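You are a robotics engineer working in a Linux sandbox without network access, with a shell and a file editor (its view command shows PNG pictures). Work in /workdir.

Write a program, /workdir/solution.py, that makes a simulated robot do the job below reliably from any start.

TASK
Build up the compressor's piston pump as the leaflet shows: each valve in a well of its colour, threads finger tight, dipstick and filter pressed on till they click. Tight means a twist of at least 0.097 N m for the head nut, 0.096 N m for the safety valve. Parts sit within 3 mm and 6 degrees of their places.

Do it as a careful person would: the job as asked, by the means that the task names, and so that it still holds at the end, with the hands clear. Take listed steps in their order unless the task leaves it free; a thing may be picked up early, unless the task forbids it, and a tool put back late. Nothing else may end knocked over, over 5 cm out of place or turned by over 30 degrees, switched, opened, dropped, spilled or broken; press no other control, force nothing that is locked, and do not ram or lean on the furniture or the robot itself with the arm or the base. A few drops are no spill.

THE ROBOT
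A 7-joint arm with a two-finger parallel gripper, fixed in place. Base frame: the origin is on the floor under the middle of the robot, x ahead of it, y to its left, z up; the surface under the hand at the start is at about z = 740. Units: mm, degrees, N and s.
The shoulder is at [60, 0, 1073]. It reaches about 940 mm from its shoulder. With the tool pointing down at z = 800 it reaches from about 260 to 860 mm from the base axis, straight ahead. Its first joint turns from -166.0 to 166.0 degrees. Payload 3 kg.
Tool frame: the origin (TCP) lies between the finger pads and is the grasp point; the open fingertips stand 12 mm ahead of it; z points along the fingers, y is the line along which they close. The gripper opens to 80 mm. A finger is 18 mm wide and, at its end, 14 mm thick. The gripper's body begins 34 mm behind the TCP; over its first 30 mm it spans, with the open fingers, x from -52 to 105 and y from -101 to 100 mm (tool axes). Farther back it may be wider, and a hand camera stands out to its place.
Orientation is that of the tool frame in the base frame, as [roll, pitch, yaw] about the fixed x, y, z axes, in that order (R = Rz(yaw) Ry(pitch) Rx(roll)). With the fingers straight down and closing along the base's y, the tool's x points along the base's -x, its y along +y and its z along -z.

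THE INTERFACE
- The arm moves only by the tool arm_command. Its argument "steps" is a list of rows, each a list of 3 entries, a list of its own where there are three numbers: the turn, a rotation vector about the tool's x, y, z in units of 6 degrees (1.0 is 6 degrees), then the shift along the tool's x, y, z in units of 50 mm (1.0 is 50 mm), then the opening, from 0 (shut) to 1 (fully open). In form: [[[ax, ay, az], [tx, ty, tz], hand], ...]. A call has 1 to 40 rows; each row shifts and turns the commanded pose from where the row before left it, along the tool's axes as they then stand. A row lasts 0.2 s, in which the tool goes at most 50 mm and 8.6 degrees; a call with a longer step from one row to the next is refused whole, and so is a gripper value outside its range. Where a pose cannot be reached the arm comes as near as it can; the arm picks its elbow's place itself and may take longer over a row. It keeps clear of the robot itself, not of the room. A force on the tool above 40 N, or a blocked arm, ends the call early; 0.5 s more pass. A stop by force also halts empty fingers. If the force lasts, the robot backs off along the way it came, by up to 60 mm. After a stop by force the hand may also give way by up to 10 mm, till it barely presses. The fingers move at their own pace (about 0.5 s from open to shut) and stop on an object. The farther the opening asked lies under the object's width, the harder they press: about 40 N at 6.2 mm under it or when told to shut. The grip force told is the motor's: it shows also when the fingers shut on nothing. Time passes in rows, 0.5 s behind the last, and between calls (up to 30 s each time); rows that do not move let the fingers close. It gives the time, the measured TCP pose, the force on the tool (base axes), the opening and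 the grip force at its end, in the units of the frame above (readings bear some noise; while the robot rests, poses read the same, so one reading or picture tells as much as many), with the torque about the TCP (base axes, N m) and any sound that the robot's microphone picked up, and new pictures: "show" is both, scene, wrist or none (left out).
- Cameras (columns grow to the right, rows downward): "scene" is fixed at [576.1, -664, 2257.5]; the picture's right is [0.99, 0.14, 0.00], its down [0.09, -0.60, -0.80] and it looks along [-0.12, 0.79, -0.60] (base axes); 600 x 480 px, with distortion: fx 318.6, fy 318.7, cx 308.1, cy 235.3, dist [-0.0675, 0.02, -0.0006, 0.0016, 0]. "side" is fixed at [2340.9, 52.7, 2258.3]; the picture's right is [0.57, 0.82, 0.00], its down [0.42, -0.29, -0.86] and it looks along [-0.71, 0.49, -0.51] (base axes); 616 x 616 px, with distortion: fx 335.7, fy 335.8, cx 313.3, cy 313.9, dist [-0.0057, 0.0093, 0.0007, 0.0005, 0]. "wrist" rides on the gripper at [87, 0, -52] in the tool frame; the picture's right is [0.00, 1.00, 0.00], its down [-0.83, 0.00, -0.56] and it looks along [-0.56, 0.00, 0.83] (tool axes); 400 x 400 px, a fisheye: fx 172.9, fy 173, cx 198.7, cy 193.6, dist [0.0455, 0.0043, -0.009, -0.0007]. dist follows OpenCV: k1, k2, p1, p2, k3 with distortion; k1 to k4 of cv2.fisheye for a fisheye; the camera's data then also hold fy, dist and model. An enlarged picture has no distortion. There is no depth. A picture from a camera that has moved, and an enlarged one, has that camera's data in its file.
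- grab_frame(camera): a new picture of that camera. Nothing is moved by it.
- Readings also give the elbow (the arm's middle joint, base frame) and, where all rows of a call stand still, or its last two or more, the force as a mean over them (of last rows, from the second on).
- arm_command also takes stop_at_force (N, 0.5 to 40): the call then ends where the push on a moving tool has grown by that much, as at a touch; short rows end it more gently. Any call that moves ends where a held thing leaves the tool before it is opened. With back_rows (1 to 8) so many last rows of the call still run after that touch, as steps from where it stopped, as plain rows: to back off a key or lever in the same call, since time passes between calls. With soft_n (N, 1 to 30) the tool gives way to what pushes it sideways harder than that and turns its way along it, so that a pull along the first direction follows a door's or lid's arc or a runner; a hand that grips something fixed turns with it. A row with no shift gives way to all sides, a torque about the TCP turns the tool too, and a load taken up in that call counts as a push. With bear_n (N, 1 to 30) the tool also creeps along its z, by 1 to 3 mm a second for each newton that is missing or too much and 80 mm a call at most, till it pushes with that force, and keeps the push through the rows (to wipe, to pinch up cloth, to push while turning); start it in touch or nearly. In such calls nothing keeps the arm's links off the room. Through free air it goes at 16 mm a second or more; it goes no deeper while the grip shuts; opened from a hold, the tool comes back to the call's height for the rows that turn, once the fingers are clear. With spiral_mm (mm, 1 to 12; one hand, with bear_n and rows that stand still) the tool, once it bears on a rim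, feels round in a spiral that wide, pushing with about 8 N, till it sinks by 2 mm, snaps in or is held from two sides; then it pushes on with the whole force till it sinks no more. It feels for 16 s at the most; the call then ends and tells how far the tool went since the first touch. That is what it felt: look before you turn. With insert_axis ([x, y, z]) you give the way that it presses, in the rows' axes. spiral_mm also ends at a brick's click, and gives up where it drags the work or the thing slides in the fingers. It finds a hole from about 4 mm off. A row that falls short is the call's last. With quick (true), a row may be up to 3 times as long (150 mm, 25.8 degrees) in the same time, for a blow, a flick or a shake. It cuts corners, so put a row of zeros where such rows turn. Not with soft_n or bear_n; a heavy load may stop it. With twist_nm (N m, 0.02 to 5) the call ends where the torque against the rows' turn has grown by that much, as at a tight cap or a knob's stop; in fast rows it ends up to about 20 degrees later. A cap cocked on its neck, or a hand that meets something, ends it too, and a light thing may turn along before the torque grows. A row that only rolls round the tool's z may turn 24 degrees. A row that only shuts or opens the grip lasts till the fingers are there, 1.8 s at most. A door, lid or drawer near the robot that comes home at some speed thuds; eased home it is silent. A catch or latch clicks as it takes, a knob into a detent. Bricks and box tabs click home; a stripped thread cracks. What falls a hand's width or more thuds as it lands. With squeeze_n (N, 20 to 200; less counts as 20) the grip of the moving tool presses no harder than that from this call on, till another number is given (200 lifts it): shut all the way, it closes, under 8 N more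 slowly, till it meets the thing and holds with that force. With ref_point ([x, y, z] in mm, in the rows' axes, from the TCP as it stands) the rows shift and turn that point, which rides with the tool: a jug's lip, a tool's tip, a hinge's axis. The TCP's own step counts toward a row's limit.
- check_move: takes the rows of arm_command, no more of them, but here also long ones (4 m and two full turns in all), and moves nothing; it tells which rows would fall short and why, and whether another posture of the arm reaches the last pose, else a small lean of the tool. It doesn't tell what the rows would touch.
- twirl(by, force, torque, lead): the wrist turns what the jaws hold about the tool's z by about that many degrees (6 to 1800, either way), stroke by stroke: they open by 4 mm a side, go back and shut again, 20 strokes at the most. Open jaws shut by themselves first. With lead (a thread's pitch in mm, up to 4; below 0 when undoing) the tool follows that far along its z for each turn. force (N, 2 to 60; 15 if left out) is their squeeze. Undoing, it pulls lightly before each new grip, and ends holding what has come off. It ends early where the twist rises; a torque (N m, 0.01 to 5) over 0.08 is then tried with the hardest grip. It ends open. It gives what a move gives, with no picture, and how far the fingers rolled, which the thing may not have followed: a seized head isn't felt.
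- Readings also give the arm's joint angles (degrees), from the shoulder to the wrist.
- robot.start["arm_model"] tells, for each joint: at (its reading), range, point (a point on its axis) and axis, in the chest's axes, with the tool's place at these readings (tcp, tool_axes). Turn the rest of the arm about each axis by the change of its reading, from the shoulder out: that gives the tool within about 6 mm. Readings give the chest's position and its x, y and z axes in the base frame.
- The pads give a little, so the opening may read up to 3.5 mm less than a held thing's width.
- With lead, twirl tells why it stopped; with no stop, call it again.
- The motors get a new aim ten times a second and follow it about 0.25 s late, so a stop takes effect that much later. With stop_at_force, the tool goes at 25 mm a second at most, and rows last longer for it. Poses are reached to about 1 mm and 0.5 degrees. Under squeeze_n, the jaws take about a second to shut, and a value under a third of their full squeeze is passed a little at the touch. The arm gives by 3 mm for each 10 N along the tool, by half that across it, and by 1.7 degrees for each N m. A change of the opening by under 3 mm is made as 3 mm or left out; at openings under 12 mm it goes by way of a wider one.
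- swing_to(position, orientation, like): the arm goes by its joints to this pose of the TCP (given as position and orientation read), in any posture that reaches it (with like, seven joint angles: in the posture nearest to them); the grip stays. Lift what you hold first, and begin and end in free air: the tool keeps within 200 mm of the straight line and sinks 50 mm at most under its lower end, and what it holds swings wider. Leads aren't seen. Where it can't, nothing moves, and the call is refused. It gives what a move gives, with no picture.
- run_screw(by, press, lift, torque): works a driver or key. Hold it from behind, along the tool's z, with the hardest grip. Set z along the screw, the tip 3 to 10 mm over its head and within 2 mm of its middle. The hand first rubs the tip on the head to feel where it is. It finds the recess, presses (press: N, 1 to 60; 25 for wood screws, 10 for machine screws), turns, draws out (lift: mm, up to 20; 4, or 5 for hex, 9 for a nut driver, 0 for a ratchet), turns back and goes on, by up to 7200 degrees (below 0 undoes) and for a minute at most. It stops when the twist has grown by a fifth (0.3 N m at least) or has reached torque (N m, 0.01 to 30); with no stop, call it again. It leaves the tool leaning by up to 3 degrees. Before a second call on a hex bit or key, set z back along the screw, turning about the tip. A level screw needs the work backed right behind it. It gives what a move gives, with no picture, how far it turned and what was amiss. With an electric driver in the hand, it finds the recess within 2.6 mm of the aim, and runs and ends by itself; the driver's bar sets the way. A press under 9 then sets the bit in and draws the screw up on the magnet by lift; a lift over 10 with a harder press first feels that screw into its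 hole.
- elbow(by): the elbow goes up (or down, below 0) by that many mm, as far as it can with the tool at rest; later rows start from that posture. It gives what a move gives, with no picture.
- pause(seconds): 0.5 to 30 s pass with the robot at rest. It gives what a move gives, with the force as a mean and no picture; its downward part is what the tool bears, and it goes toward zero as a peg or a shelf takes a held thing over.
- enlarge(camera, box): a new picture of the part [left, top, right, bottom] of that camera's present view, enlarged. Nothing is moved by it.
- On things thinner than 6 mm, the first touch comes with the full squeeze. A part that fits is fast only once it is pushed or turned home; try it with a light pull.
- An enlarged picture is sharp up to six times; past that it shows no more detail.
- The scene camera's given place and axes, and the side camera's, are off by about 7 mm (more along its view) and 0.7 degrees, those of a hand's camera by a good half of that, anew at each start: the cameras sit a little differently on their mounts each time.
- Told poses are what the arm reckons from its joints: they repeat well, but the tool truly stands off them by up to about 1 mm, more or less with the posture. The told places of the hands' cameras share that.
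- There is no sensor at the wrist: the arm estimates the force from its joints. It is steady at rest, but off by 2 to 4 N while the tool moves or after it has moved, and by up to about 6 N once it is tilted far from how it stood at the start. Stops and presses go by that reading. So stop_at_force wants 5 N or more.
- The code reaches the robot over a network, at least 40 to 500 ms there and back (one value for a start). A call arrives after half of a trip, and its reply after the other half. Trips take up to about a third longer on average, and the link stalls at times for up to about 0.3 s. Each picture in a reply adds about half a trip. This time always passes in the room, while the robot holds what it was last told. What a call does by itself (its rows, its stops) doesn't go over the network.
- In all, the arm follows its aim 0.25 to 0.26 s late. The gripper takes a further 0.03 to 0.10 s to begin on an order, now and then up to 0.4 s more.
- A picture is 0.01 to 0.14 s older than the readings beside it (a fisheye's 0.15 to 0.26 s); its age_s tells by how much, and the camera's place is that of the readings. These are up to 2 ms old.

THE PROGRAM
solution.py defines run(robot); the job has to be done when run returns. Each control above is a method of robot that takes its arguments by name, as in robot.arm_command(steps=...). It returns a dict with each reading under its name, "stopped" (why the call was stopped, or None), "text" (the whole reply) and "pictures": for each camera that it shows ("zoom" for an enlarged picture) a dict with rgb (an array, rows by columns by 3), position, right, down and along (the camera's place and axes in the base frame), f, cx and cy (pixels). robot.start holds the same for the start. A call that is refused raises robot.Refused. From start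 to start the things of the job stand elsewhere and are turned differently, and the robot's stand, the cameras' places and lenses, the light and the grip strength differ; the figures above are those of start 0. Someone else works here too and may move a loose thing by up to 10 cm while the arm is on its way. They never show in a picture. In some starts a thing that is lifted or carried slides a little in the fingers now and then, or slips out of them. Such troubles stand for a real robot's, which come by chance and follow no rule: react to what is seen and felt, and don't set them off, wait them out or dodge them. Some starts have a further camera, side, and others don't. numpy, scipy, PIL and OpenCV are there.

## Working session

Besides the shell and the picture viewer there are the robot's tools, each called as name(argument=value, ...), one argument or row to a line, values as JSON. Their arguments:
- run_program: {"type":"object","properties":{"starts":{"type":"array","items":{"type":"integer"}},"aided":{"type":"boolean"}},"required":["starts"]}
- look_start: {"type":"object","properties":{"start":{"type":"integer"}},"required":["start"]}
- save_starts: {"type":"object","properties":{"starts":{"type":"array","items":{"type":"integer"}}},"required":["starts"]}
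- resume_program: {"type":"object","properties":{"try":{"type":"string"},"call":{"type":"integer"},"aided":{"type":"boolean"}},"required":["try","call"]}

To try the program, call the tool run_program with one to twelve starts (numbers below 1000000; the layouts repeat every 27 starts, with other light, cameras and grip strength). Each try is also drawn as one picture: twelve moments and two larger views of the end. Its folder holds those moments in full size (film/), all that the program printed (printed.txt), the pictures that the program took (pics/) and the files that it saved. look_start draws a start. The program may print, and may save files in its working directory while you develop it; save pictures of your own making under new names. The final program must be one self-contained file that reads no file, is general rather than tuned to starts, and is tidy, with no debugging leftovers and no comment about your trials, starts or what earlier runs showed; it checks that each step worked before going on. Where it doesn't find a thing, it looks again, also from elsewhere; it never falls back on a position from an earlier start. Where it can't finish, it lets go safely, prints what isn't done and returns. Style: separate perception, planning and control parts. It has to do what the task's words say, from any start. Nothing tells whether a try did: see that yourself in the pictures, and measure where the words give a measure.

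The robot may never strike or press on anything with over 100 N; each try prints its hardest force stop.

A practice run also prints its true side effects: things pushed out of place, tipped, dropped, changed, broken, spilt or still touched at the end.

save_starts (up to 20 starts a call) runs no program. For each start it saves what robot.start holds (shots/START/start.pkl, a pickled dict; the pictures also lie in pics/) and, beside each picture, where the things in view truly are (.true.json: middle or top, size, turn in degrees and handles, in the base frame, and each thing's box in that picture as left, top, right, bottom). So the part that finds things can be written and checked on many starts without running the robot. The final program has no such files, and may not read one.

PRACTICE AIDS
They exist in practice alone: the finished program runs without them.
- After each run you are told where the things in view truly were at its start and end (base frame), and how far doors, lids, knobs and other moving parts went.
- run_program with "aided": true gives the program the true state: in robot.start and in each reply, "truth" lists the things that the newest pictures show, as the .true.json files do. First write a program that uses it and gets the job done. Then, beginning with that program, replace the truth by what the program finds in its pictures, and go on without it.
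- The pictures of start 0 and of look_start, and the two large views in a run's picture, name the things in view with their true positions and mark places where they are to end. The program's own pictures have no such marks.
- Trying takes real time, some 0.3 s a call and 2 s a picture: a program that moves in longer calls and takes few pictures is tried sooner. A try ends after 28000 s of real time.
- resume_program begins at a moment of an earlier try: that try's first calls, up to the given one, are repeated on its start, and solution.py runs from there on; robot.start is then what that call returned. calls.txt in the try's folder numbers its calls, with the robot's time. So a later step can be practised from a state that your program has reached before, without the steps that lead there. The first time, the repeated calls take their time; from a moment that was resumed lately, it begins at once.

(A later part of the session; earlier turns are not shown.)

```bash
cd /workdir && cat src/e_planning.py
```

```text
# ======================================================================================
# Planning
# ======================================================================================

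ALOFT = 1035.0  # the tool travels at this height, over everything on the bench,
ALOFT_RADIUS = 700.0  # and no farther than this from the shoulder
SCREW_LIFT = 2.2  # a screwed part is turned this much higher up than it is taken
EASY_TWIST = 45.0  # the middle of the wrist's range, as a twist against the arm's bearing


def radius_of(point):
    return np.hypot(*(point - SHOULDER)[:2])


def polar_pose(angle, radius, height, twist=0.0, lean=0.0):
    """A tool pose as seen from the shoulder. A lean above zero points the fingers outward."""
    position = SHOULDER * (1, 1, 0) + radius * heading(angle) + height * Z
    return Pose(position, turn(angle * Z) @ turn(-lean * Y) @ fingers_down(twist))


def twist_of(tool):
    """How far the hand is turned about its fingers, against the arm's bearing."""
    upright = turn(swing(tool.R[:, 2], -Z)) @ tool.R
    return wrap(bearing(-upright[:, 0]) - bearing(tool.p - SHOULDER) - EASY_TWIST) + EASY_TWIST


def poses_between(start, goal, spacing=15.0, degrees=8.0):
    """Poses on the straight way to a goal, with the hand turning the way that the wrist can."""
    ends = np.array([np.r_[tool.p, swing(-Z, tool.R[:, 2]), bearing(tool.p - SHOULDER) + twist_of(tool)]
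                     for tool in (start, goal)])
    change = ends[1] - ends[0]
    count = max(np.hypot(*change[:2]) / spacing, np.linalg.norm(change[3:]) / degrees)
    return [Pose(row[:3], turn(row[3:6]) @ fingers_down(row[6]))
            for row in np.linspace(*ends, int(count) + 2)]


class Kinematics:
    """The arm's chain of joints, and its postures with the elbow up."""

    MARGIN = 6.0
    LEAST_BEND = 32.0  # an elbow that is straighter than this follows badly

    def __init__(self, start):
        model = start["arm_model"]
        chest = Pose(start["chest position"], np.array(start["chest axes"]).T)
        self.zero, self.range = np.array(model["at"]), np.array(model["range"], float)
        self.range += (self.MARGIN, -self.MARGIN)
        self.range[3, 0] = self.LEAST_BEND
        self.points, self.axes = chest @ model["point"], np.array(model["axis"]) @ chest.R.T
        self.tool = chest @ Pose(model["tcp"], np.array(model["tool_axes"]).T)

    def chain(self, angles):
        """The joints' points and axes, and the tool's pose, at these angles."""
        moved, points, axes = Pose(), [], []
        for point, axis, change in zip(self.points, self.axes, np.radians(angles - self.zero)):
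            points.append(moved @ point)
            axes.append(moved.R @ axis)
            rotation = cv2.Rodrigues(axis * change)[0]
            moved = moved @ Pose(point - rotation @ point, rotation)
        return np.array(points), np.array(axes), moved @ self.tool

    def posture(self, tool):
        """The joint angles for a tool pose, or None where it is out of easy reach."""
        angles = np.array([bearing(tool.p - SHOULDER), 20, 0, 100, 0, 60, -twist_of(tool)])
        free = [0, 1, 3, 4, 5, 6]
        for _ in range(25):
            points, axes, reached = self.chain(angles)
            miss = np.r_[(tool.p - reached.p) / 300, cv2.Rodrigues(tool.R @ reached.R.T)[0][:, 0]]
            if np.abs(miss).max() < 1e-3:
                within = (angles >= self.range[:, 0]) & (angles <= self.range[:, 1])
                return angles if within.all() else None
            slopes = np.c_[np.cross(axes, reached.p - points) / 300, axes][free]
            step = np.degrees(np.linalg.solve(slopes @ slopes.T + 1e-4 * np.eye(6), slopes @ miss))
            angles[free] += step / max(1.0, np.abs(step).max() / 20)
        return None

    def wrist_skin(self, angles):
        """Points all over the wrist and the forearm."""
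        points, axes, _ = self.chain(angles)
        along = axes[4] * np.sign(axes[4] @ (points[3] - points[5]))
        return Pose(points[5], np.c_[along, np.cross(axes[5], along), axes[5]]) @ WRIST_SKIN

    def ascent(self, tool):
        """The way from a pose up to where the arm may swing, and the posture there, or None."""
        straight = (tool.shifted(max(0.0, z - tool.p[2]) * Z) for z in (970, 930, 890))
        clear = next((pose for pose in straight if self.posture(pose) is not None), None)
        inward = -heading(bearing(tool.p - SHOULDER))
        for shift in (0, 40, -40, 80, -80, -120, 130, -170) if clear else ():
            shift += max(0.0, radius_of(tool.p) - ALOFT_RADIUS)
            above = tool.shifted(shift * inward + max(0.0, ALOFT - tool.p[2]) * Z)
            angles = self.posture(above)
            if angles is not None:
                return clear, above, angles
        return None


@dataclass(eq=False)
class Grasp:
    """The tool's pose in a part's frame, the part's width there, and what speaks against it."""
    pose: Pose
    width: float
    cost: float
    floor: float  # the fingertips stay this far over the bench
    skew: float  # the part turns by this much as the jaws shut on it,
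    rake: float  # and one finger draws it this far to the middle

    @property
    def opening(self):
        return self.width + 11 + 2 * abs(self.rake)

    def settled(self, part):
        """The pose that a part takes as the jaws shut."""
        return part @ Pose.level((0, 0, 0), self.skew) @ Pose(self.rake * Y)

    def at(self, part, level):
        """The tool's pose for a part with this pose."""
        tool, reach = self.settled(part) @ self.pose, self.opening / 2 + 14
        tips = tool @ dots((-9, 9), (-reach, reach), FINGERTIP)
        return tool.shifted(max(0.0, level + self.floor - tips[:, 2].min()) * Z)


def grasps(height, width, leans=(0,), shifts=(0,), rolls=(0,), skews=(0,), rakes=(0,), floors=(1.5,),
           azimuths=(0,), best=0, cost=0):
    """All grasps with these leans, shifts, rolls, skews and rakes, each either way."""
    signed = [sorted({sign * value for value in values for sign in (1, -1)})
              for values in (leans, shifts, rolls, skews, rakes)]
    found = []
    for lean, shift, roll, skew, rake, floor, azimuth in itertools.product(*signed, floors, azimuths):
        pose = Pose((shift, 0, height), fingers_down(azimuth) @ turn(lean * Y) @ turn(roll * X))
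        oddness = (abs(abs(lean) - best) / 4 + 8 * abs(shift) / width + abs(roll) / 2 + abs(skew) / 8
                   + 2 * abs(rake) ** 0.5 + (floor - floors[0]) / 2)
        found.append(Grasp(pose, width, cost + oddness, floor, skew, rake))
    return found


def slab_grasps(height, *args, **options):
    return grasps(height, 56, *args, azimuths=(0, 180), **options)


def side_on(choices):
    """The grasps in which the hand camera does not look along the part's axis."""
    return [grasp for grasp in choices if abs(unit(grasp.pose @ CAMERA[0].pose.p - grasp.pose.p)[2]) < 0.88]


@dataclass(eq=False)
class Step:
    """One part and how it is fitted. Heights count from its seat."""
    kind: Kind
    seat: tuple  # in the pump's frame
    entry: float  # the height at which the part may first touch
    rest: float  # the height to which it is lowered
    fitting: list  # the grasps with which it can be fitted
    spare: list  # further grasps with which it can be moved to a better place
    squeeze: float = 40.0
    gap: float = 5.0  # how far each finger opens when it lets go
    finish: str = "lay"  # or "press" or "screw"
    turns: int = 0  # the length of its thread
    twist: float = 0.0  # what counts as tight, in N m


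def leaflet_steps():
    """The leaflet's steps in their order."""
    leans = range(0, 50, 5)
    gasket = slab_grasps(7, (0, 10, 20, 30), (0, 10, 20), (0, 4), floors=(8,))
    lying = range(40, 145, 10)
    dipstick = [*grasps(20, 14, lying, best=90), *grasps(2, 20, lying, floors=(2, 7.5), best=90, cost=2),
                *grasps(-23, 3.7, lying, floors=(3, 7.5), best=90, cost=5)]
    valve = grasps(12, 19, leans, (0, 3), floors=(1.5, 8)) + grasps(12, 19, leans, rakes=(22,))
    nut = grasps(10, 13, leans, (0, 3), skews=(0, 12, 24)) + grasps(10, 13, leans, skews=(0, 20), rakes=(25,))
    return [
        Step(COPPER_KIND, (0, 0, 0), STUD_TOP, 8, gasket, [], squeeze=20),
        Step(DIPSTICK_KIND, OIL_HOLE, 36, 1.5, side_on(grasps(22, 14, (50, 57, 64, 85, 90, 95), best=90)),
             side_on(dipstick), squeeze=200, finish="press"),
        Step(PLATE_KIND, (0, 0, 1.5), STUD_TOP - 1.5, 0, slab_grasps(14, (0, 12)),
             slab_grasps(10, range(0, 60, 6), (0, 20, 38, 52), (0, 4), rakes=(0, 6), floors=(1.5, 4))),
        *[Step(VALVE_KINDS["blue" if y > 0 else "red"], (x, y, 5.5), 6, 0, grasps(19.5, 17), valve, gap=2)
          for x, y in WELLS],
        Step(MINT_KIND, (0, 0, 11.5), STUD_TOP - 11.5, 8, gasket, [], squeeze=20),
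        Step(HEAD_KIND, (0, 0, 13), STUD_TOP - 13, 0, slab_grasps(25) + slab_grasps(27, (12,)),
             slab_grasps(27, range(0, 60, 8), (0, 15, 30), (0, 5, 10)), squeeze=200),
        *[Step(NUT_KIND, (x, y, 39), STUD_TOP - 39, 8.2, grasps(13.5, 13), nut, gap=2.75,
               finish="screw", turns=6, twist=0.097)
          for x, y in STUDS],
        Step(SAFETY_KIND, (BOSS, 0, 44), 8.2, 3.6,
             grasps(24, 17, range(0, 36, 7), rolls=(0, 7), skews=(0, 15), floors=(43,)), [],
             gap=3, finish="screw", turns=3, twist=0.096),
        Step(BASE_KIND, (SPIGOT, 0, 55), 12.2, 1.5, grasps(23.5, 19), grasps(10, 49, leans),
             squeeze=200, finish="press"),
        Step(ELEMENT_KIND, (SPIGOT, 0, 60.3), 12.7, 0, grasps(22, 36),
             grasps(15, 36, leans, floors=(1.5, 8)), squeeze=20),
        Step(COVER_KIND, (SPIGOT, 0, 60.3), 22, 1.5, grasps(20, 50), grasps(17, 50, leans, floors=(1.5, 8)),
             squeeze=200, finish="press")]


@dataclass
class Plan:
    """A part is taken, as if it had the pose source, and brought to the pose target."""
    grasp: Grasp
    source: Pose
    target: Pose


def alike(pose, period):
    """The poses in which a thing with this period is the same as in this one."""
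    return [pose @ Pose.level((0, 0, 0), yaw) for yaw in np.arange(0, 360, period or 15)]


def best_of(rated):
    """Of pairs of a rating (or None) and a choice, the one that is rated best, or two Nones."""
    return max((pair for pair in rated if pair[0] is not None), key=lambda pair: pair[0],
               default=(None, None))


class Planner:
    """Chooses poses of the hand that are in reach and clear of everything in the scene."""

    AMPLE = 12.0  # more room round the hand than this is no better
    BEST = 6 * AMPLE ** 0.5
    HEADROOM = 10.0  # what is carried keeps this far from other things
    BESIDE_THE_PUMP = [(x, y) for x in (-215, -100, 0, 100, 215) for y in (-140, 130)] + [(-215, 0), (215, 0)]

    def __init__(self, kinematics, scene):
        self.kinematics, self.scene = kinematics, scene

    def rate(self, tool, opening, part=None, least=1.2):
        """How good a pose of the hand is, or None where it will not do."""
        points = tool @ hand_skin(opening)
        if points[:, 2].min() < self.scene.level + 1:
            return None
        room = self.scene.room(points, self.AMPLE, part)
        angles = self.kinematics.posture(tool) if room >= least else None
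        if angles is None or self.kinematics.ascent(tool) is None:
            return None
        points = self.kinematics.wrist_skin(angles)
        wrist_room = min(self.scene.room(points, 2 * self.AMPLE, part),
                         points[:, 2].min() - self.scene.level)
        if wrist_room < 3:
            return None
        return 6 * np.sqrt(min(room, wrist_room / 2)) - (abs(twist_of(tool) - EASY_TWIST) / 90) ** 3

    def taking(self, part, grasp):
        """The best of the poses that a part may be said to have, for this grasp."""
        def rate(pose):
            tool = grasp.at(pose, self.scene.level)
            if tool.R[2, 2] > 0 or part.room(tool @ hand_skin(grasp.opening), 2) < 0.5:
                return None
            return self.rate(tool, grasp.opening, part)
        if part.kind.has_heading or part.kind.period:
            poses = alike(part.pose, part.kind.period or 180)
        else:
            poses = alike(Pose(part.pose.p, self.scene.pump.pose.R), ROUND)
        return best_of((rate(pose), pose) for pose in poses)

    def stroke(self, step, seat):
        """Where the hand begins its strokes on a screwed part, and how far it can roll in each."""
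        grasp = step.fitting[0]
        tools = [seat @ Pose(grasp.pose.p + SCREW_LIFT * Z, fingers_down(-angle))
                 for angle in range(0, 360, 10)]
        ratings = np.array([self.rate(tool, grasp.width + 2 * step.gap, least=0.2) or 0 for tool in tools])
        return best_of((rating + span / 30 if rating > 0 else None, (tool, span))
                       for first, tool in enumerate(tools) for span in (60, 120, 180, 240)
                       for rating in [np.roll(ratings, -first)[:span // 10 + 1].min()])[1]

    def seating(self, step, seat, grasp, in_part):
        """The best of the poses that a part may have in its seat, with the tool so placed on it."""
        poses = alike(seat, 360 if step.kind.period == 360 else 6 if step.gap < 3 else 15)
        if step.finish == "screw" and in_part.R[2, 2] < -0.999:
            first = (self.stroke(step, seat) or [seat @ in_part])[0]
            poses = [Pose(seat.p, first.R @ in_part.R.T)]
        return best_of((self.rate(pose @ Pose(step.rest * Z) @ in_part, grasp.width + 2 * step.gap, least=0.2),
                        pose) for pose in poses)

    def fitting(self, part, step, seat):
        """The best plan to take a part from where it is straight to its seat, or None."""
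        best, plan = -np.inf, None
        for grasp in sorted(step.fitting, key=lambda grasp: grasp.cost):
            taken, source = self.taking(part, grasp) if best < self.BEST - grasp.cost else (None, None)
            if taken is not None and best < taken - grasp.cost:
                in_part = grasp.settled(source).inverse() @ grasp.at(source, self.scene.level)
                seated, target = self.seating(step, seat, grasp, in_part)
                if seated is not None and best < min(taken, seated + 6) - grasp.cost:
                    best, plan = min(taken, seated + 6) - grasp.cost, Plan(grasp, source, target)
        return plan

    def bare_places(self, part):
        """Poses for a part on empty bench in easy reach, with the roomiest and nearest first."""
        spots = [polar_pose(angle, radius, self.scene.level).p
                 for angle in range(-60, 121, 3) for radius in range(400, 701, 25)]
        yaws = range(0, 360, 30) if part.kind.has_heading else [0]
        places = [Pose.level(spot, yaw) for spot in spots for yaw in yaws]
        corners = Body(part.shape, part.kind.resting).corners()
        low, high = corners.min(0) - 10, corners.max(0) + 10
        footprint = dots(*np.linspace(low, high, 5).T[:2], 0)
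        points = np.array([place @ footprint for place in places])
        bare = np.flatnonzero(self.scene.is_bare(points))
        rated = [(self.scene.room(points[i] + 5 * Z, 60, part), places[i]) for i in bare]
        rated.sort(key=lambda pair: np.linalg.norm(pair[1].p - part.pose.p) / 20 - pair[0])
        return [place @ part.kind.resting for room, place in rated if room > 5]

    def moving(self, part, step, seat):
        """A plan to move a part to a place from which it can be fitted, or None."""
        best, plan = -np.inf, None
        for grasp in sorted(step.spare, key=lambda grasp: grasp.cost):
            taken, source = self.taking(part, grasp) if best < self.BEST - grasp.cost else (None, None)
            if taken is not None and best < taken - grasp.cost:
                best, plan = taken - grasp.cost, Plan(grasp, source, source)
        if plan is None:
            return None
        resting = part.kind.resting.R.T
        for place in self.bare_places(part)[:300:7]:
            turned_by = (place @ Pose(axes=resting)).yaw - (part.pose @ Pose(axes=resting)).yaw
            yaws = [turned_by] if part.kind.has_heading else range(0, 360, 30)
            targets = [Pose(place.p, turn(yaw * Z) @ plan.source.R) for yaw in yaws]
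            rating, target = best_of((self.rate(plan.grasp.at(target, self.scene.level), plan.grasp.opening,
                                                part, 6), plan.grasp.settled(target)) for target in targets)
            if rating and rating > 12 and self.fitting(Thing(part.shape, target, part.kind), step, seat):
                return Plan(plan.grasp, plan.source, target)
        return None

    def awkward(self, steps):
        """The parts, each with its step, that could not go straight to their seats in their turn."""
        scene = copy.copy(self.scene)
        scene.loose, scene.fitted = list(scene.loose), list(scene.fitted)
        ahead, found = Planner(self.kinematics, scene), []
        for step in steps:
            seat = scene.pump.pose @ Pose(step.seat)
            parts = scene.of_kind(step.kind)
            part = next((part for part in parts if ahead.fitting(part, step, seat)), None)
            if parts and part is None:
                part = parts[0]
                found.append((part, step))
            scene.loose = [other for other in scene.loose if other is not part]
            scene.fitted.append(Thing(step.kind.shape, seat, step.kind))
        return found

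    def carrying(self, start, goal, skin, part, in_hand):
        """A way for the hand and what it holds that keeps as low as it can, or None.

        Of the straight way and those by a point beside the pump, it is the one on which a part
        that slips out would come to the least harm. The skin is that of both, in the tool's frame.
        """
        tight, wide = Relief(self.scene, part, 0), Relief(self.scene, part, self.HEADROOM)
        routes = [poses_between(start, goal)]
        for x, y in self.BESIDE_THE_PUMP:
            stop = Pose(self.scene.pump.pose @ (x, y, 0), goal.R)
            routes.append(poses_between(start, stop) + poses_between(stop, goal)[1:])
        rated = []
        for route in routes:
            heights = [self.lowest(tool, skin, wide if k else tight) for k, tool in enumerate(route)]
            if None in heights:
                continue
            heights = minimum_filter1d(maximum_filter1d(heights, 7), 5)
            way = [Pose((*tool.p[:2], z), tool.R) for tool, z in zip(route, heights)]
            points = np.array([tool @ in_hand for tool in [start, *way]])
            lengths = np.maximum(np.linalg.norm(np.diff(points, axis=0), axis=1), 15)
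            harm = points[1:, 2] - tight.under(points[1:]) + 150 * (wide.under(points[1:]) > self.scene.level + 1)
            rated.append((-lengths @ (harm + 20), way))
        return best_of(rated)[1]

    def lowest(self, tool, skin, relief):
        """The least height at which the tool and the wrist are clear and in reach here, or None."""
        tool = tool.shifted((relief.depth(tool @ skin) + self.HEADROOM) * Z)
        for _ in range(6):
            angles = self.kinematics.posture(tool)
            lift = 25 if angles is None else relief.depth(self.kinematics.wrist_skin(angles)) + self.HEADROOM
            if lift < 1:
                return tool.p[2]
            tool = tool.shifted(lift * Z)
        return None

    def viewpoint(self, target, mount, twist=0.0):
        """A pose, high up, from which the hand camera looks down on a point of the bench."""
        rated = []
        for azimuth in bearing(target - SHOULDER) + np.arange(-90, 181, 45):
            for lean in (34, 24, 12, 0, -12):
                axes = fingers_down(azimuth) @ turn(lean * Y)
                along, offset = axes @ mount.R[:, 2], axes @ mount.p
                distance = max(390, (ALOFT + offset[2] - target[2]) / -along[2])
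                tool = Pose(target - distance * along - offset, axes)
                if radius_of(tool.p) <= ALOFT_RADIUS:
                    rated.append((lean - abs(wrap(twist_of(tool) - twist)) / 12, tool))
        rated.sort(key=lambda pair: -pair[0])
        return next((tool for _, tool in rated if self.rate(tool, FULL_OPENING, least=10)), None)
```

```bash
cd /workdir && cat src/f_control.py src/g_scout.py
```

```text
# ======================================================================================
# Control
# ======================================================================================

ROLL = 23.0  # the most that the hand rolls about its fingers in one row


class Trouble(Exception):
    """A step did not go as planned."""


def rows_through(start, poses, opening, step=40.0, degrees=8.0):
    """The rows of arm_command that take the tool straight from one pose to the next."""
    rows = []
    for goal in poses:
        rotation = turn_vector(start.R.T @ goal.R)
        count = max(1, int(np.ceil(max(np.linalg.norm(goal.p - start.p) / step,
                                       np.linalg.norm(rotation) / degrees))))
        for k in range(count):
            shift = (start.R @ turn(rotation * k / count)).T @ (goal.p - start.p) / count
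            rows.append([(rotation / count / 6).tolist(), (shift / 50).tolist(),
                         float(opening / FULL_OPENING)])
        start = goal
    return rows


class Arm:
    """Moves the tool and the fingers, and keeps the latest readings."""

    def __init__(self, robot):
        self.robot, self.kinematics = robot, Kinematics(robot.start)
        self.sounds = ""
        self.read(robot.start)
        self.aim = self.pose
        self.opening_aim = FULL_OPENING

    def read(self, reply):
        self.reply = reply
        axes = Rotation.from_euler("xyz", reply["orientation"], degrees=True).as_matrix()
        self.pose = Pose(reply["position"], axes)
        self.opening = reply["opening"]
        self.force = np.array(reply["ft_force"])
        self.sounds += str(reply.get("heard") or "")

    def send(self, rows, **options):
        """Runs rows of arm_command. Returns why it was stopped, or None."""
        for first in range(0, len(rows), 40):
            self.read(self.robot.arm_command(steps=rows[first:first + 40], show="none", **options))
            if self.reply["stopped"]:
                self.aim = self.pose
                return self.reply["stopped"]
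        return None

    def follow(self, poses, step=40.0, degrees=8.0, rest=0, **options):
        """Goes through these poses. Returns why it was stopped, or None."""
        start, self.aim = self.aim, poses[-1]
        poses = [*poses] + [poses[-1]] * rest
        return self.send(rows_through(start, poses, self.opening_aim, step, degrees), **options)

    def move(self, *poses, **options):
        """Goes through these poses in free air."""
        stopped = self.follow(poses, rest=2, **options)
        miss, twist = np.linalg.norm(self.pose.p - self.aim.p), self.pose.angle_to(self.aim)
        if miss > 2.5 or twist > 1.5:
            self.aim = self.pose
        if stopped or miss > 12 or twist > 5:
            raise Trouble(f"the arm did not get through: {stopped or 'it fell short'}")

    def rise(self):
        if self.pose.p[2] < ALOFT - 20:
            way = self.kinematics.ascent(self.aim)
            self.move(*(way[:2] if way else [self.aim.shifted((ALOFT - self.aim.p[2]) * Z)]))

    def swing_to(self, goal, angles):
        axes = goal.R @ turn((0.01, 0.01, 0))  # roll and yaw are not defined at a pitch of just 90
        orientation = Rotation.from_matrix(axes).as_euler("xyz", degrees=True)
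        self.read(self.robot.swing_to(position=goal.p.tolist(), orientation=orientation.tolist(),
                                      like=angles.tolist()))
        self.aim = self.pose
        if self.reply["stopped"]:
            raise Trouble(f"the arm did not get through: {self.reply['stopped']}")

    def travel(self, goal):
        """Goes up, across and down again, and arrives with the elbow up."""
        way = self.kinematics.ascent(goal)
        if way is None:
            raise Trouble("a pose is out of reach")
        clear, above, angles = way
        self.rise()
        try:
            self.swing_to(above, angles)
        except self.robot.Refused:
            for angle in np.linspace(bearing(self.pose.p - SHOULDER), angles[0], 4):
                via = polar_pose(angle, 520, ALOFT + 50, EASY_TWIST)
                self.swing_to(via, self.kinematics.posture(via))
            self.swing_to(above, angles)
        if np.linalg.norm(goal.p - above.p) > 1:
            self.move(clear, goal)

    def lag(self, pose):
        """What has to be added to an aim for the tool to be there, if it now has this pose."""
        return np.r_[self.aim.p - pose.p, turn_vector(self.aim.R @ pose.R.T)]

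    def set_opening(self, width, squeeze=200):
        self.opening_aim = min(width, FULL_OPENING)
        self.follow([self.aim], rest=2, squeeze_n=squeeze)

    def stroke(self, end, opening):
        """Shuts the fingers, rolls to a pose, opens them and rolls back."""
        start, self.aim, self.opening_aim = self.aim, Pose(end.p, self.aim.R), opening
        rows = rows_through(start, [start, end, end], 0, degrees=ROLL)
        rows += rows_through(end, [end, self.aim, self.aim], opening, degrees=ROLL)
        if self.send(rows):
            raise Trouble(f"a stroke did not get through: {self.reply['stopped']}")

    def holds(self, width):
        return self.opening_aim == 0 and abs(self.opening - width + 0.5) < 4


def offset(pose, lag):
    return Pose(pose.p + lag[:3], turn(lag[3:]) @ pose.R)


class Eye:
    """Takes pictures with the hand camera."""

    def __init__(self, robot, arm):
        self.robot, self.arm = robot, arm
        self.lens = robot.start["pictures"]["wrist"]
        self.told_mounts = [arm.pose.inverse() @ self.told_pose(self.lens)]
        self.mount = self.told_mounts[0]

    @staticmethod
    def told_pose(data):
        axes = np.array([data["right"], data["down"], data["along"]]).T
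        return Pose(data["position"], Rotation.from_matrix(axes).as_matrix())

    def look(self, points, margin=6.0):
        """An enlarged picture of these points, with a margin in pixels of the plain picture."""
        rays = (self.arm.pose @ self.mount).inverse() @ np.atleast_2d(points)
        angle = np.arctan2(np.linalg.norm(rays[:, :2], axis=1), rays[:, 2])
        angle = angle * (1 + sum(k * angle ** (2 * n + 2) for n, k in enumerate(self.lens["dist"])))
        centre = np.array([self.lens["cx"], self.lens["cy"]])
        pixels = np.clip(self.lens["f"] * angle[:, None] * unit(rays[:, :2]), -140, 140) + centre
        half = np.clip(np.ptp(pixels, axis=0).max() / 2 + margin, 28, 110)
        middle = np.clip((pixels.min(0) + pixels.max(0)) / 2, centre - 150 + half, centre + 150 - half)
        return self.zoom(np.r_[middle - half, middle + half])

    def zoom(self, box):
        data = self.robot.enlarge(camera="wrist", box=[float(b) for b in box])["pictures"]["zoom"]
        told = self.told_pose(data)
        if len(self.told_mounts) < 12:
            self.told_mounts.append(self.arm.pose.inverse() @ told)
        axes = Rotation.from_matrix([mount.R for mount in self.told_mounts]).mean().as_matrix()
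        told_mount = Pose(np.mean([mount.p for mount in self.told_mounts], axis=0), axes)
        opening = self.arm.opening if self.arm.opening < FULL_OPENING - 1 else FULL_OPENING - 0.1
        return Picture(data, told @ told_mount.inverse(), self.mount, opening)


class Scout:
    """Takes the hand camera where it has to look, and keeps the scene up to date."""

    WIDE = (99, 90, 299, 290)
    FINGERS = (105, 170, 295, 340)
    ROUND_THE_PUMP = [(-390, -110), (-390, 130), (-130, 150), (-130, -140),
                      (130, -140), (130, 150), (390, 130), (390, -110)]
    FARTHER_OUT = [(600, 0), (260, 0), (0, 120), (0, -120), (-260, 0), (-600, 0)]

    def __init__(self, arm, eye, scene, planner):
        self.arm, self.eye, self.scene, self.planner = arm, eye, scene, planner

    def overlook(self, target, twist=0.0):
        """A wide picture of the bench round a point, or None where the arm cannot get one."""
        tool = self.planner.viewpoint(np.r_[target[:2], self.scene.level], self.eye.mount, twist)
        if tool is None:
            return None
        self.arm.rise()
        if self.arm.opening_aim < FULL_OPENING:
            self.arm.set_opening(FULL_OPENING)
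        self.arm.travel(tool)
        return self.eye.zoom(self.WIDE)

    def find_pump(self):
        """Finds the pump, and with it the bench's height and how the camera sits on the hand."""
        middle = bearing(self.arm.pose.p - SHOULDER) / 2
        pictures = []
        for angle in sorted(range(-60, 121, 30), key=lambda angle: abs(angle - middle)):
            target = polar_pose(angle, 550, 0).p
            for least in (0.2, 0.55):
                picture = self.overlook(target)
                if picture is None:
                    break
                if least < 0.5:
                    self.eye.mount = rough_mount(self.eye.zoom(self.FINGERS))[0]
                    picture.camera = picture.tool @ self.eye.mount
                pictures.append(picture)
                self.scene.colour = bench_colour(pictures)
                sightings = Paints(picture, self.scene.colour).spot(PUMP_KIND, self.scene.level)
                if not sightings or sightings[0][0] < least:
                    break
                target = sightings[0][1].p
            else:
                if self.measure_pump(locate(Body(PUMP, sightings[0][1]), [picture], (6, 6, 3, 0, 0, 3))[0]):
                    return
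        raise Trouble("the pump was not found")

    def measure_pump(self, pose):
        fingers = [self.eye.look(self.arm.pose @ (dots((-9, 9), (40 * side, 54 * side), 3) + z * Z), 4)
                   for side in (1, -1) for z in [np.array([[-9], [9], [9], [-9]])]]
        pictures = []
        for azimuth in bearing(pose.p - SHOULDER) + np.array([-50, 20, 90, 160]):
            self.arm.travel(Pose(pose.p + 175 * Z + 35 * heading(azimuth), fingers_down(azimuth)))
            outline = np.vstack([dots((-70, 70), (-30, 30), 0), dots((-70, 70), (-30, 30), 50), OIL_HOLE])
            pictures.append(self.eye.look(pose @ outline))
        pose = locate(Body(PUMP, pose), pictures, (4, 4, 5, 0, 0, 2))[0]
        mount, pose, agreement = calibrate(self.eye.mount, pose, fingers, pictures)
        if agreement[:len(pictures)].mean() < 0.5:
            return False
        self.eye.mount, self.scene.level = mount, pose.p[2] - DECK_HEIGHT
        self.scene.pump = Body(PUMP, pose)
        self.scene.fixtures.append(self.scene.pump)
        return True

    def confirm(self, kind, pose):
        """Looks closely at what seems to be a thing of this kind. Returns the thing or None."""
        thing = Thing(kind.shape, pose, kind)
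        if kind in (LEAFLET_KIND, BLOCK_KIND):
            return thing
        picture = self.eye.look(thing.corners(), 14)
        guesses = [seen for score, seen in Paints(picture, self.scene.colour).spot(kind, self.scene.level)
                   if score > 0.5 and np.linalg.norm(seen.p - pose.p) < 25][:1]
        if kind.period == 360:
            guesses = [guess for seen in guesses for guess in alike(seen, 180)]
        fits = [Thing(kind.shape, guess, kind).measure(picture, 3, 30 if kind.period == 60 else 5,
                                                       self.scene.bodies()) for guess in guesses]
        thing.pose, agreement = max(fits, key=lambda fit: fit[1], default=(pose, 0))
        return thing if agreement > 0.4 else None

    def examine(self, target, twist=0.0):
        """Looks over the bench round a point for the things whose places are not known."""
        picture = self.overlook(target, twist)
        if picture is None:
            return
        view = Paints(picture, self.scene.colour)
        self.scene.views.append(view)
        for kind in filter(self.scene.lacks, BENCH_KINDS):
            least = 0.8 if kind in (LEAFLET_KIND, BLOCK_KIND) else 0.6
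            for score, pose in view.spot(kind, self.scene.level):
                if score > least and self.scene.lacks(kind) and not self.scene.explains(pose, picture):
                    thing = self.confirm(kind, pose)
                    if thing:
                        self.scene.add(thing)

    def search(self, kinds, near=()):
        """Looks near these points, then all over the bench, till nothing of these kinds lacks."""
        spots = [self.scene.pump.pose @ (x, y, 0) for x, y in self.ROUND_THE_PUMP + self.FARTHER_OUT]
        looks = [(point, twist) for point in near for twist in (0, 135)]
        looks += [(spot, 0) for spot in spots] + [(spot, 135) for spot in spots[:8]]
        for target, twist in looks:
            if not any(map(self.scene.lacks, kinds)):
                return
            self.examine(target, twist)
```

```bash
cd /workdir && cat src/h_hand.py src/i_job.py; ls dev runs
```

```text
class Lost(Trouble):
    """A part is not where it was thought to be."""


class Hand:
    """Takes parts, and lays, presses or screws them into their seats."""

    TRIES = [(0, 0), (0, 0), (0.7, 0), (-0.7, 0), (0, 0.7), (0, -0.7)]
    PITCH = 1.25
    HARDEST_PUSH = 31.0
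    FINGER_TIGHT = 45.0  # the squeeze with which threads are turned

    def __init__(self, arm, eye, scene, planner):
        self.arm, self.eye, self.scene, self.planner = arm, eye, scene, planner
        self.part = self.grasp = self.held = None

    def take(self, part, plan, squeeze):
        """Looks at a part from close by, grips it and lifts it."""
        arm, grasp, level = self.arm, plan.grasp, self.scene.level
        part.pose, arm.opening_aim = plan.source, grasp.opening
        arm.travel(grasp.at(part.pose, level).shifted(48 * Z))
        picture = self.eye.look(part.corners(), 12)
        pose, agreement = part.measure(picture, 4, 6, self.scene.bodies(part))
        if agreement < 0.45:
            raise Lost(f"the {part.kind.name} is not where it was")
        part.pose, tool = pose, grasp.at(pose, level)
        if self.planner.rate(tool, grasp.opening, part, least=0.3) is None:
            raise Trouble(f"the {part.kind.name} has to be taken another way")
        aim = offset(tool, 0.7 * arm.lag(picture.tool))
        arm.move(aim.shifted(28 * Z))
        if arm.follow([aim], step=4, rest=2, stop_at_force=10) and arm.pose.p[2] > tool.p[2] + 2.5:
            raise Lost(f"something is in the way of the {part.kind.name}")
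        arm.set_opening(0, squeeze)
        self.part, self.grasp, self.held = part, grasp, tool.inverse() @ grasp.settled(pose)
        if not arm.holds(grasp.width):
            raise Lost(f"the fingers did not get the {part.kind.name}")
        arm.move(arm.aim.shifted(12 * Z), step=6)
        self.look_at_held(1.0)

    def carry(self, target):
        """Takes the held part, low and at a moderate pace, to somewhere over a pose."""
        arm, part, goal = self.arm, self.part, target @ self.held.inverse()
        skin = np.vstack([hand_skin(self.grasp.width), self.held @ part.shape.skin(4)])
        way = self.planner.carrying(arm.aim, goal, skin, part, self.held.p)
        if way is None:
            arm.travel(goal.shifted(45 * Z))
        else:
            arm.move(*way, step=20, degrees=8.5)

    def look_at_held(self, reach):
        """Measures how the part sits between the fingers. Returns the tool's pose."""
        if not self.arm.holds(self.grasp.width):
            raise Lost(f"the {self.part.kind.name} slipped out")
        picture = self.eye.look(Body(self.part.shape, self.arm.pose @ self.held).corners(), 8)
        guess = Body(self.part.shape, picture.tool @ self.held)
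        for reach in (reach, 2.5):
            spread = np.array([3 * reach, 0.5, 5 * reach, 1, 5 * reach, 1])
            pose, agreement = locate(guess, [picture], spread, self.scene.bodies(self.part), picture.tool)
            if agreement > 0.5:
                self.held = picture.tool.inverse() @ pose
                return picture.tool
        raise Trouble(f"the {self.part.kind.name} cannot be made out between the fingers")

    def line_up(self, target, entry):
        """Brings the held part just over its entry. Returns the aim that takes it to the target."""
        lags = []
        for height, reach in ((10, 1.0), (4, 0.4)):
            aim = offset(target @ self.held.inverse(), np.mean(lags or [np.zeros(6)], axis=0))
            self.arm.follow([aim.shifted((entry + height) * Z)], step=5, rest=2, stop_at_force=12)
            lags.append(self.arm.lag(self.look_at_held(reach)))
        return offset(target @ self.held.inverse(), np.mean(lags, axis=0))

    def height_over(self, target):
        return (self.arm.pose @ self.held).p[2] - target.p[2]

    def insert(self, target, entry, rest):
        """Lowers the held part into its seat, and tries again a little aside where it catches."""
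        arm = self.arm
        self.carry(target.shifted((entry + 10) * Z))
        for x, y in self.TRIES:
            aim = self.line_up(target.shifted((x, y, 0)), entry)
            arm.sounds = ""
            if not arm.follow([aim.shifted(max(rest, entry - 4) * Z)], step=1, rest=1, stop_at_force=8):
                arm.follow([aim.shifted(rest * Z)], step=2.5 if entry > 20 else 1, rest=2, stop_at_force=8)
            self.look_at_held(0.6)
            if self.height_over(target) < rest + 2:
                return
            arm.move(arm.aim.shifted((entry + 30 - self.height_over(target)) * Z), step=8)
        raise Trouble(f"the {self.part.kind.name} does not go into its seat")

    def let_go(self, gap):
        self.arm.set_opening(self.grasp.width + 2 * gap)
        self.part = None
        self.arm.move(self.arm.aim.shifted(55 * Z), step=12)

    def set_down(self, target):
        """Puts the held part on the bench, or back on what held it."""
        part = self.part
        self.carry(target.shifted(10 * Z))
        self.arm.follow([self.line_up(target, 0)], step=2, rest=2, stop_at_force=8)
        part.pose = target
        self.let_go(5.5)

    def press(self):
        """Pushes down ever harder till something clicks. Returns whether it did."""
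        arm, start = self.arm, self.arm.aim
        for depth in np.arange(1.5, 26, 1.5):
            if "snap" in arm.sounds or "click" in arm.sounds or arm.force[2] > self.HARDEST_PUSH:
                break
            if arm.follow([start.shifted(-depth * Z)]):
                break
        arm.follow([Pose(np.r_[start.p[:2], arm.pose.p[2]], start.R)], step=5, rest=2)
        return "snap" in arm.sounds or "click" in arm.sounds

    def screw(self, step, target):
        """Turns the held part down its thread, stroke by stroke, and then tightens it."""
        arm, wide = self.arm, self.grasp.width + 2 * step.gap
        first, span = self.planner.stroke(step, target)
        lag = arm.lag(arm.pose) * (1, 1, 0, 1, 1, 0)

        def at(angle, turned):
            height = max(0.0, step.rest - SCREW_LIFT - self.PITCH * turned / 360)
            return offset(first.nudged([0, 0, -height, 0, 0, angle]), lag)

        if arm.aim.angle_to(first) < 6:
            pivot = Pose(target.p)
            arm.follow([pivot @ Pose.level(-0.4 * k * Z, -20 * k) @ pivot.inverse() @ arm.aim
                        for k in (1, 2, 3)], degrees=ROLL, rest=1)
            arm.set_opening(wide, self.FINGER_TIGHT)
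            self.part = None
            arm.move(at(0, 0), degrees=ROLL)
        else:
            self.let_go(step.gap)
            arm.set_opening(wide, self.FINGER_TIGHT)
            arm.travel(at(0, 0).shifted(25 * Z))
            arm.follow([at(0, 0)], step=4, rest=2, stop_at_force=10)
        for turned in range(span, 360 * step.turns + 1, span):
            arm.stroke(at(span, turned), wide)
        twists = [0.0]
        while min(twists[-2:]) < step.twist and len(twists) < 20:
            twists.append(self.tighten([at(angle, np.inf) for angle in range(0, 61, 15)], wide))
            tag('tight', twist=twists[-1])
        arm.move(arm.aim.shifted(55 * Z), step=12)
        if min(twists[-2:]) < step.twist:
            raise Trouble(f"the {step.kind.name} does not get tight")

    def tighten(self, poses, opening):
        """Rolls the shut fingers through these poses. Returns the twist that the hexagon bore, in N m.

        A hexagon that stays behind forces the jaws apart, and its corners then have a known lever.
        """
        arm, widths, grips = self.arm, [], []
        arm.opening_aim = 0
        for pose in poses:
            arm.follow([pose], degrees=ROLL, rest=2)
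            widths.append(arm.opening)
            grips.append(arm.reply["finger_force"])
        arm.set_opening(opening, self.FINGER_TIGHT)
        arm.move(poses[0], degrees=ROLL)
        side = self.grasp.width / np.sqrt(3)
        return 0.7 * side * min(grips[1:]) / 1000 if np.ptp(widths[1:]) > 0.06 * self.grasp.width else 0.0


# ======================================================================================
# The job
# ======================================================================================

class Job:
    """Goes through the leaflet's steps, and checks each before the next."""

    ATTEMPTS = 7

    def __init__(self, robot):
        self.scene, self.arm = Scene(), Arm(robot)
        self.eye, self.planner = Eye(robot, self.arm), Planner(self.arm.kinematics, self.scene)
        self.scout = Scout(self.arm, self.eye, self.scene, self.planner)
        self.hand = Hand(self.arm, self.eye, self.scene, self.planner)
        self.steps = leaflet_steps()

    def run(self):
        self.scout.find_pump()
        self.scout.search(BENCH_KINDS)
        for part, step in self.planner.awkward(self.steps):
            self.clear_out(part, step)
        while self.steps:
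            self.do(self.steps[0])
            self.steps.pop(0)

    def clear_out(self, part, step):
        """Moves a part to a better place while the pump is still low, if that can be done."""
        plan = self.planner.moving(part, step, self.scene.pump.pose @ Pose(step.seat))
        if plan:
            try:
                self.hand.take(part, plan, step.squeeze)
                self.hand.set_down(plan.target)
            except Trouble as trouble:
                print(f"{step.kind.name}: {trouble}")
                self.recover(part, trouble)

    def seat_of(self, step):
        """A step's seat in the base frame. The wells are where the plate has come to lie."""
        plates = [part for part in self.scene.fitted if part.kind is PLATE_KIND]
        seat = self.scene.pump.pose @ Pose(step.seat)
        if step.kind.shape is VALVE:
            seat.p[:2] = (plates[0].pose @ step.seat)[:2]
        return seat

    def do(self, step):
        seat = self.seat_of(step)
        for _ in range(self.ATTEMPTS):
            if not self.scene.of_kind(step.kind):
                self.scout.search([step.kind])
            part, plan, is_direct = self.choose(step, seat)
            try:
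                self.hand.take(part, plan, step.squeeze)
                if is_direct:
                    self.fit(step, part, plan.target)
                    return
                self.hand.set_down(plan.target)
            except Trouble as trouble:
                print(f"{step.kind.name}: {trouble}")
                self.recover(part, trouble)
        raise Trouble(f"the {step.kind.name} could not be fitted")

    def choose(self, step, seat):
        """A part for a step, a plan for it, and whether that takes it straight to its seat."""
        parts = sorted(self.scene.of_kind(step.kind), key=lambda part: abs(radius_of(part.pose.p) - 550))
        for planning in (self.planner.fitting, self.planner.moving):
            for part in parts:
                plan = planning(part, step, seat)
                if plan:
                    return part, plan, planning == self.planner.fitting
        raise Trouble(f"no {step.kind.name} {'can be got at' if parts else 'was found'}")

    def fit(self, step, part, target):
        hand = self.hand
        hand.insert(target, step.entry, step.rest)
        if step.finish == "screw":
            hand.screw(step, target)
        else:
            if step.finish == "press":
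                tag('press', clicked=hand.press())
            hand.let_go(step.gap)
        part.pose = target
        self.inspect(step, part)
        self.scene.loose.remove(part)
        self.scene.fitted.append(part)

    def inspect(self, step, part):
        """Measures where a part has come to sit."""
        pictures = [self.eye.look(part.corners(), 10)]
        if step.kind is PLATE_KIND:
            azimuth = bearing(-self.arm.aim.R[:, 0]) + 180
            self.arm.travel(Pose(part.pose.p + 80 * Z, fingers_down(azimuth))) if self.planner.rate(Pose(part.pose.p + 80 * Z, fingers_down(azimuth)), 70, part) else None
            pictures.append(self.eye.look(part.corners(), 10))
        yaw = {360: 1, 60: 30, ROUND: 0}[step.kind.period]
        pose, agreement = locate(part, pictures, (1.5, 1.5, 5, 2, 2, yaw), self.scene.bodies(part))
        tag('inspect', off=np.r_[(part.pose.inverse() @ pose).p, pose.tilt], agreement=agreement)
        if step.kind is PLATE_KIND:
            part.pose = refine(part, pictures, (1.5, 1.5, 0, 0, 0, 1), self.scene.bodies(part))[0]

    def recover(self, part, trouble):
        """Gets the hand free after a step went wrong, and finds the part again."""
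        arm, hand = self.arm, self.hand
        if hand.part and arm.holds(hand.grasp.width) and not isinstance(trouble, Lost):
            hand.set_down(part.pose)
            return
        here = arm.pose.p
        arm.set_opening(max(arm.opening + 10, arm.opening_aim))
        hand.part = None
        self.scene.forget(part)
        self.scout.search([part.kind, BLOCK_KIND], near=[part.pose.p, here])

    def stand_down(self):
        """Lets go of what the hand may hold, and leaves it high over the bench."""
        self.arm.rise()


def run(robot):
    job = Job(robot)
    try:
        job.run()
    except (Trouble, robot.Refused) as trouble:
        print(f"Stopped: {trouble}.")
        print("Not done:", ", ".join(step.kind.name for step in job.steps))
    job.stand_down()
dev:
base0.py
build.sh
cal2.pkl
col.py
d2.py
d3.py
det.py
e1.py
e2.py
e3.py
e4.py
e5.py
fit0.py
lf.py
lg.py
lib.py
m1.npy
m1.py
m2.py
m3.py
m4.py
mkscenes.py
mkstate.py
mont.py
mos.py
plan.py
plan2.py
rich.py
s1.py
s2.py
s3.py
scenes.pkl
sheet.py
state.py
t1.py
t2.py
t3.py
t4.py
t5.py
tools.py
tr.py
v.py
vf.py
w.py
w2.py
w3.py
w4.py
w5.py
why.py
wrapper.py
x0.py
x1.py
x10.py
x11.py
x12.py
x2.py
x3.py
x4.py
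x5.py
x6.py
x7.py
x8.py
x9.py
xr.py

runs:
003_start2
004_start2
005_start2
006_start2
007_start2
008_start2
009_start0
009_start1
009_start2
009_start3
009_start4
009_start5
009_start6
009_start7
009_start8
010_start2
011_start2
012_start2
013_start2
014_start2
015_start2
016_start2
017_start2
018_start2
019_start2
020_start2
021_start2
022_start2
023_start2
024_start2
025_start2
026_start10
026_start11
026_start12
026_start13
026_start14
026_start15
026_start16
026_start17
026_start18
026_start19
026_start20
026_start9
027_start0
028_start0
029_start0
029_start11
029_start15
030_start0
030_start11
030_start15
```

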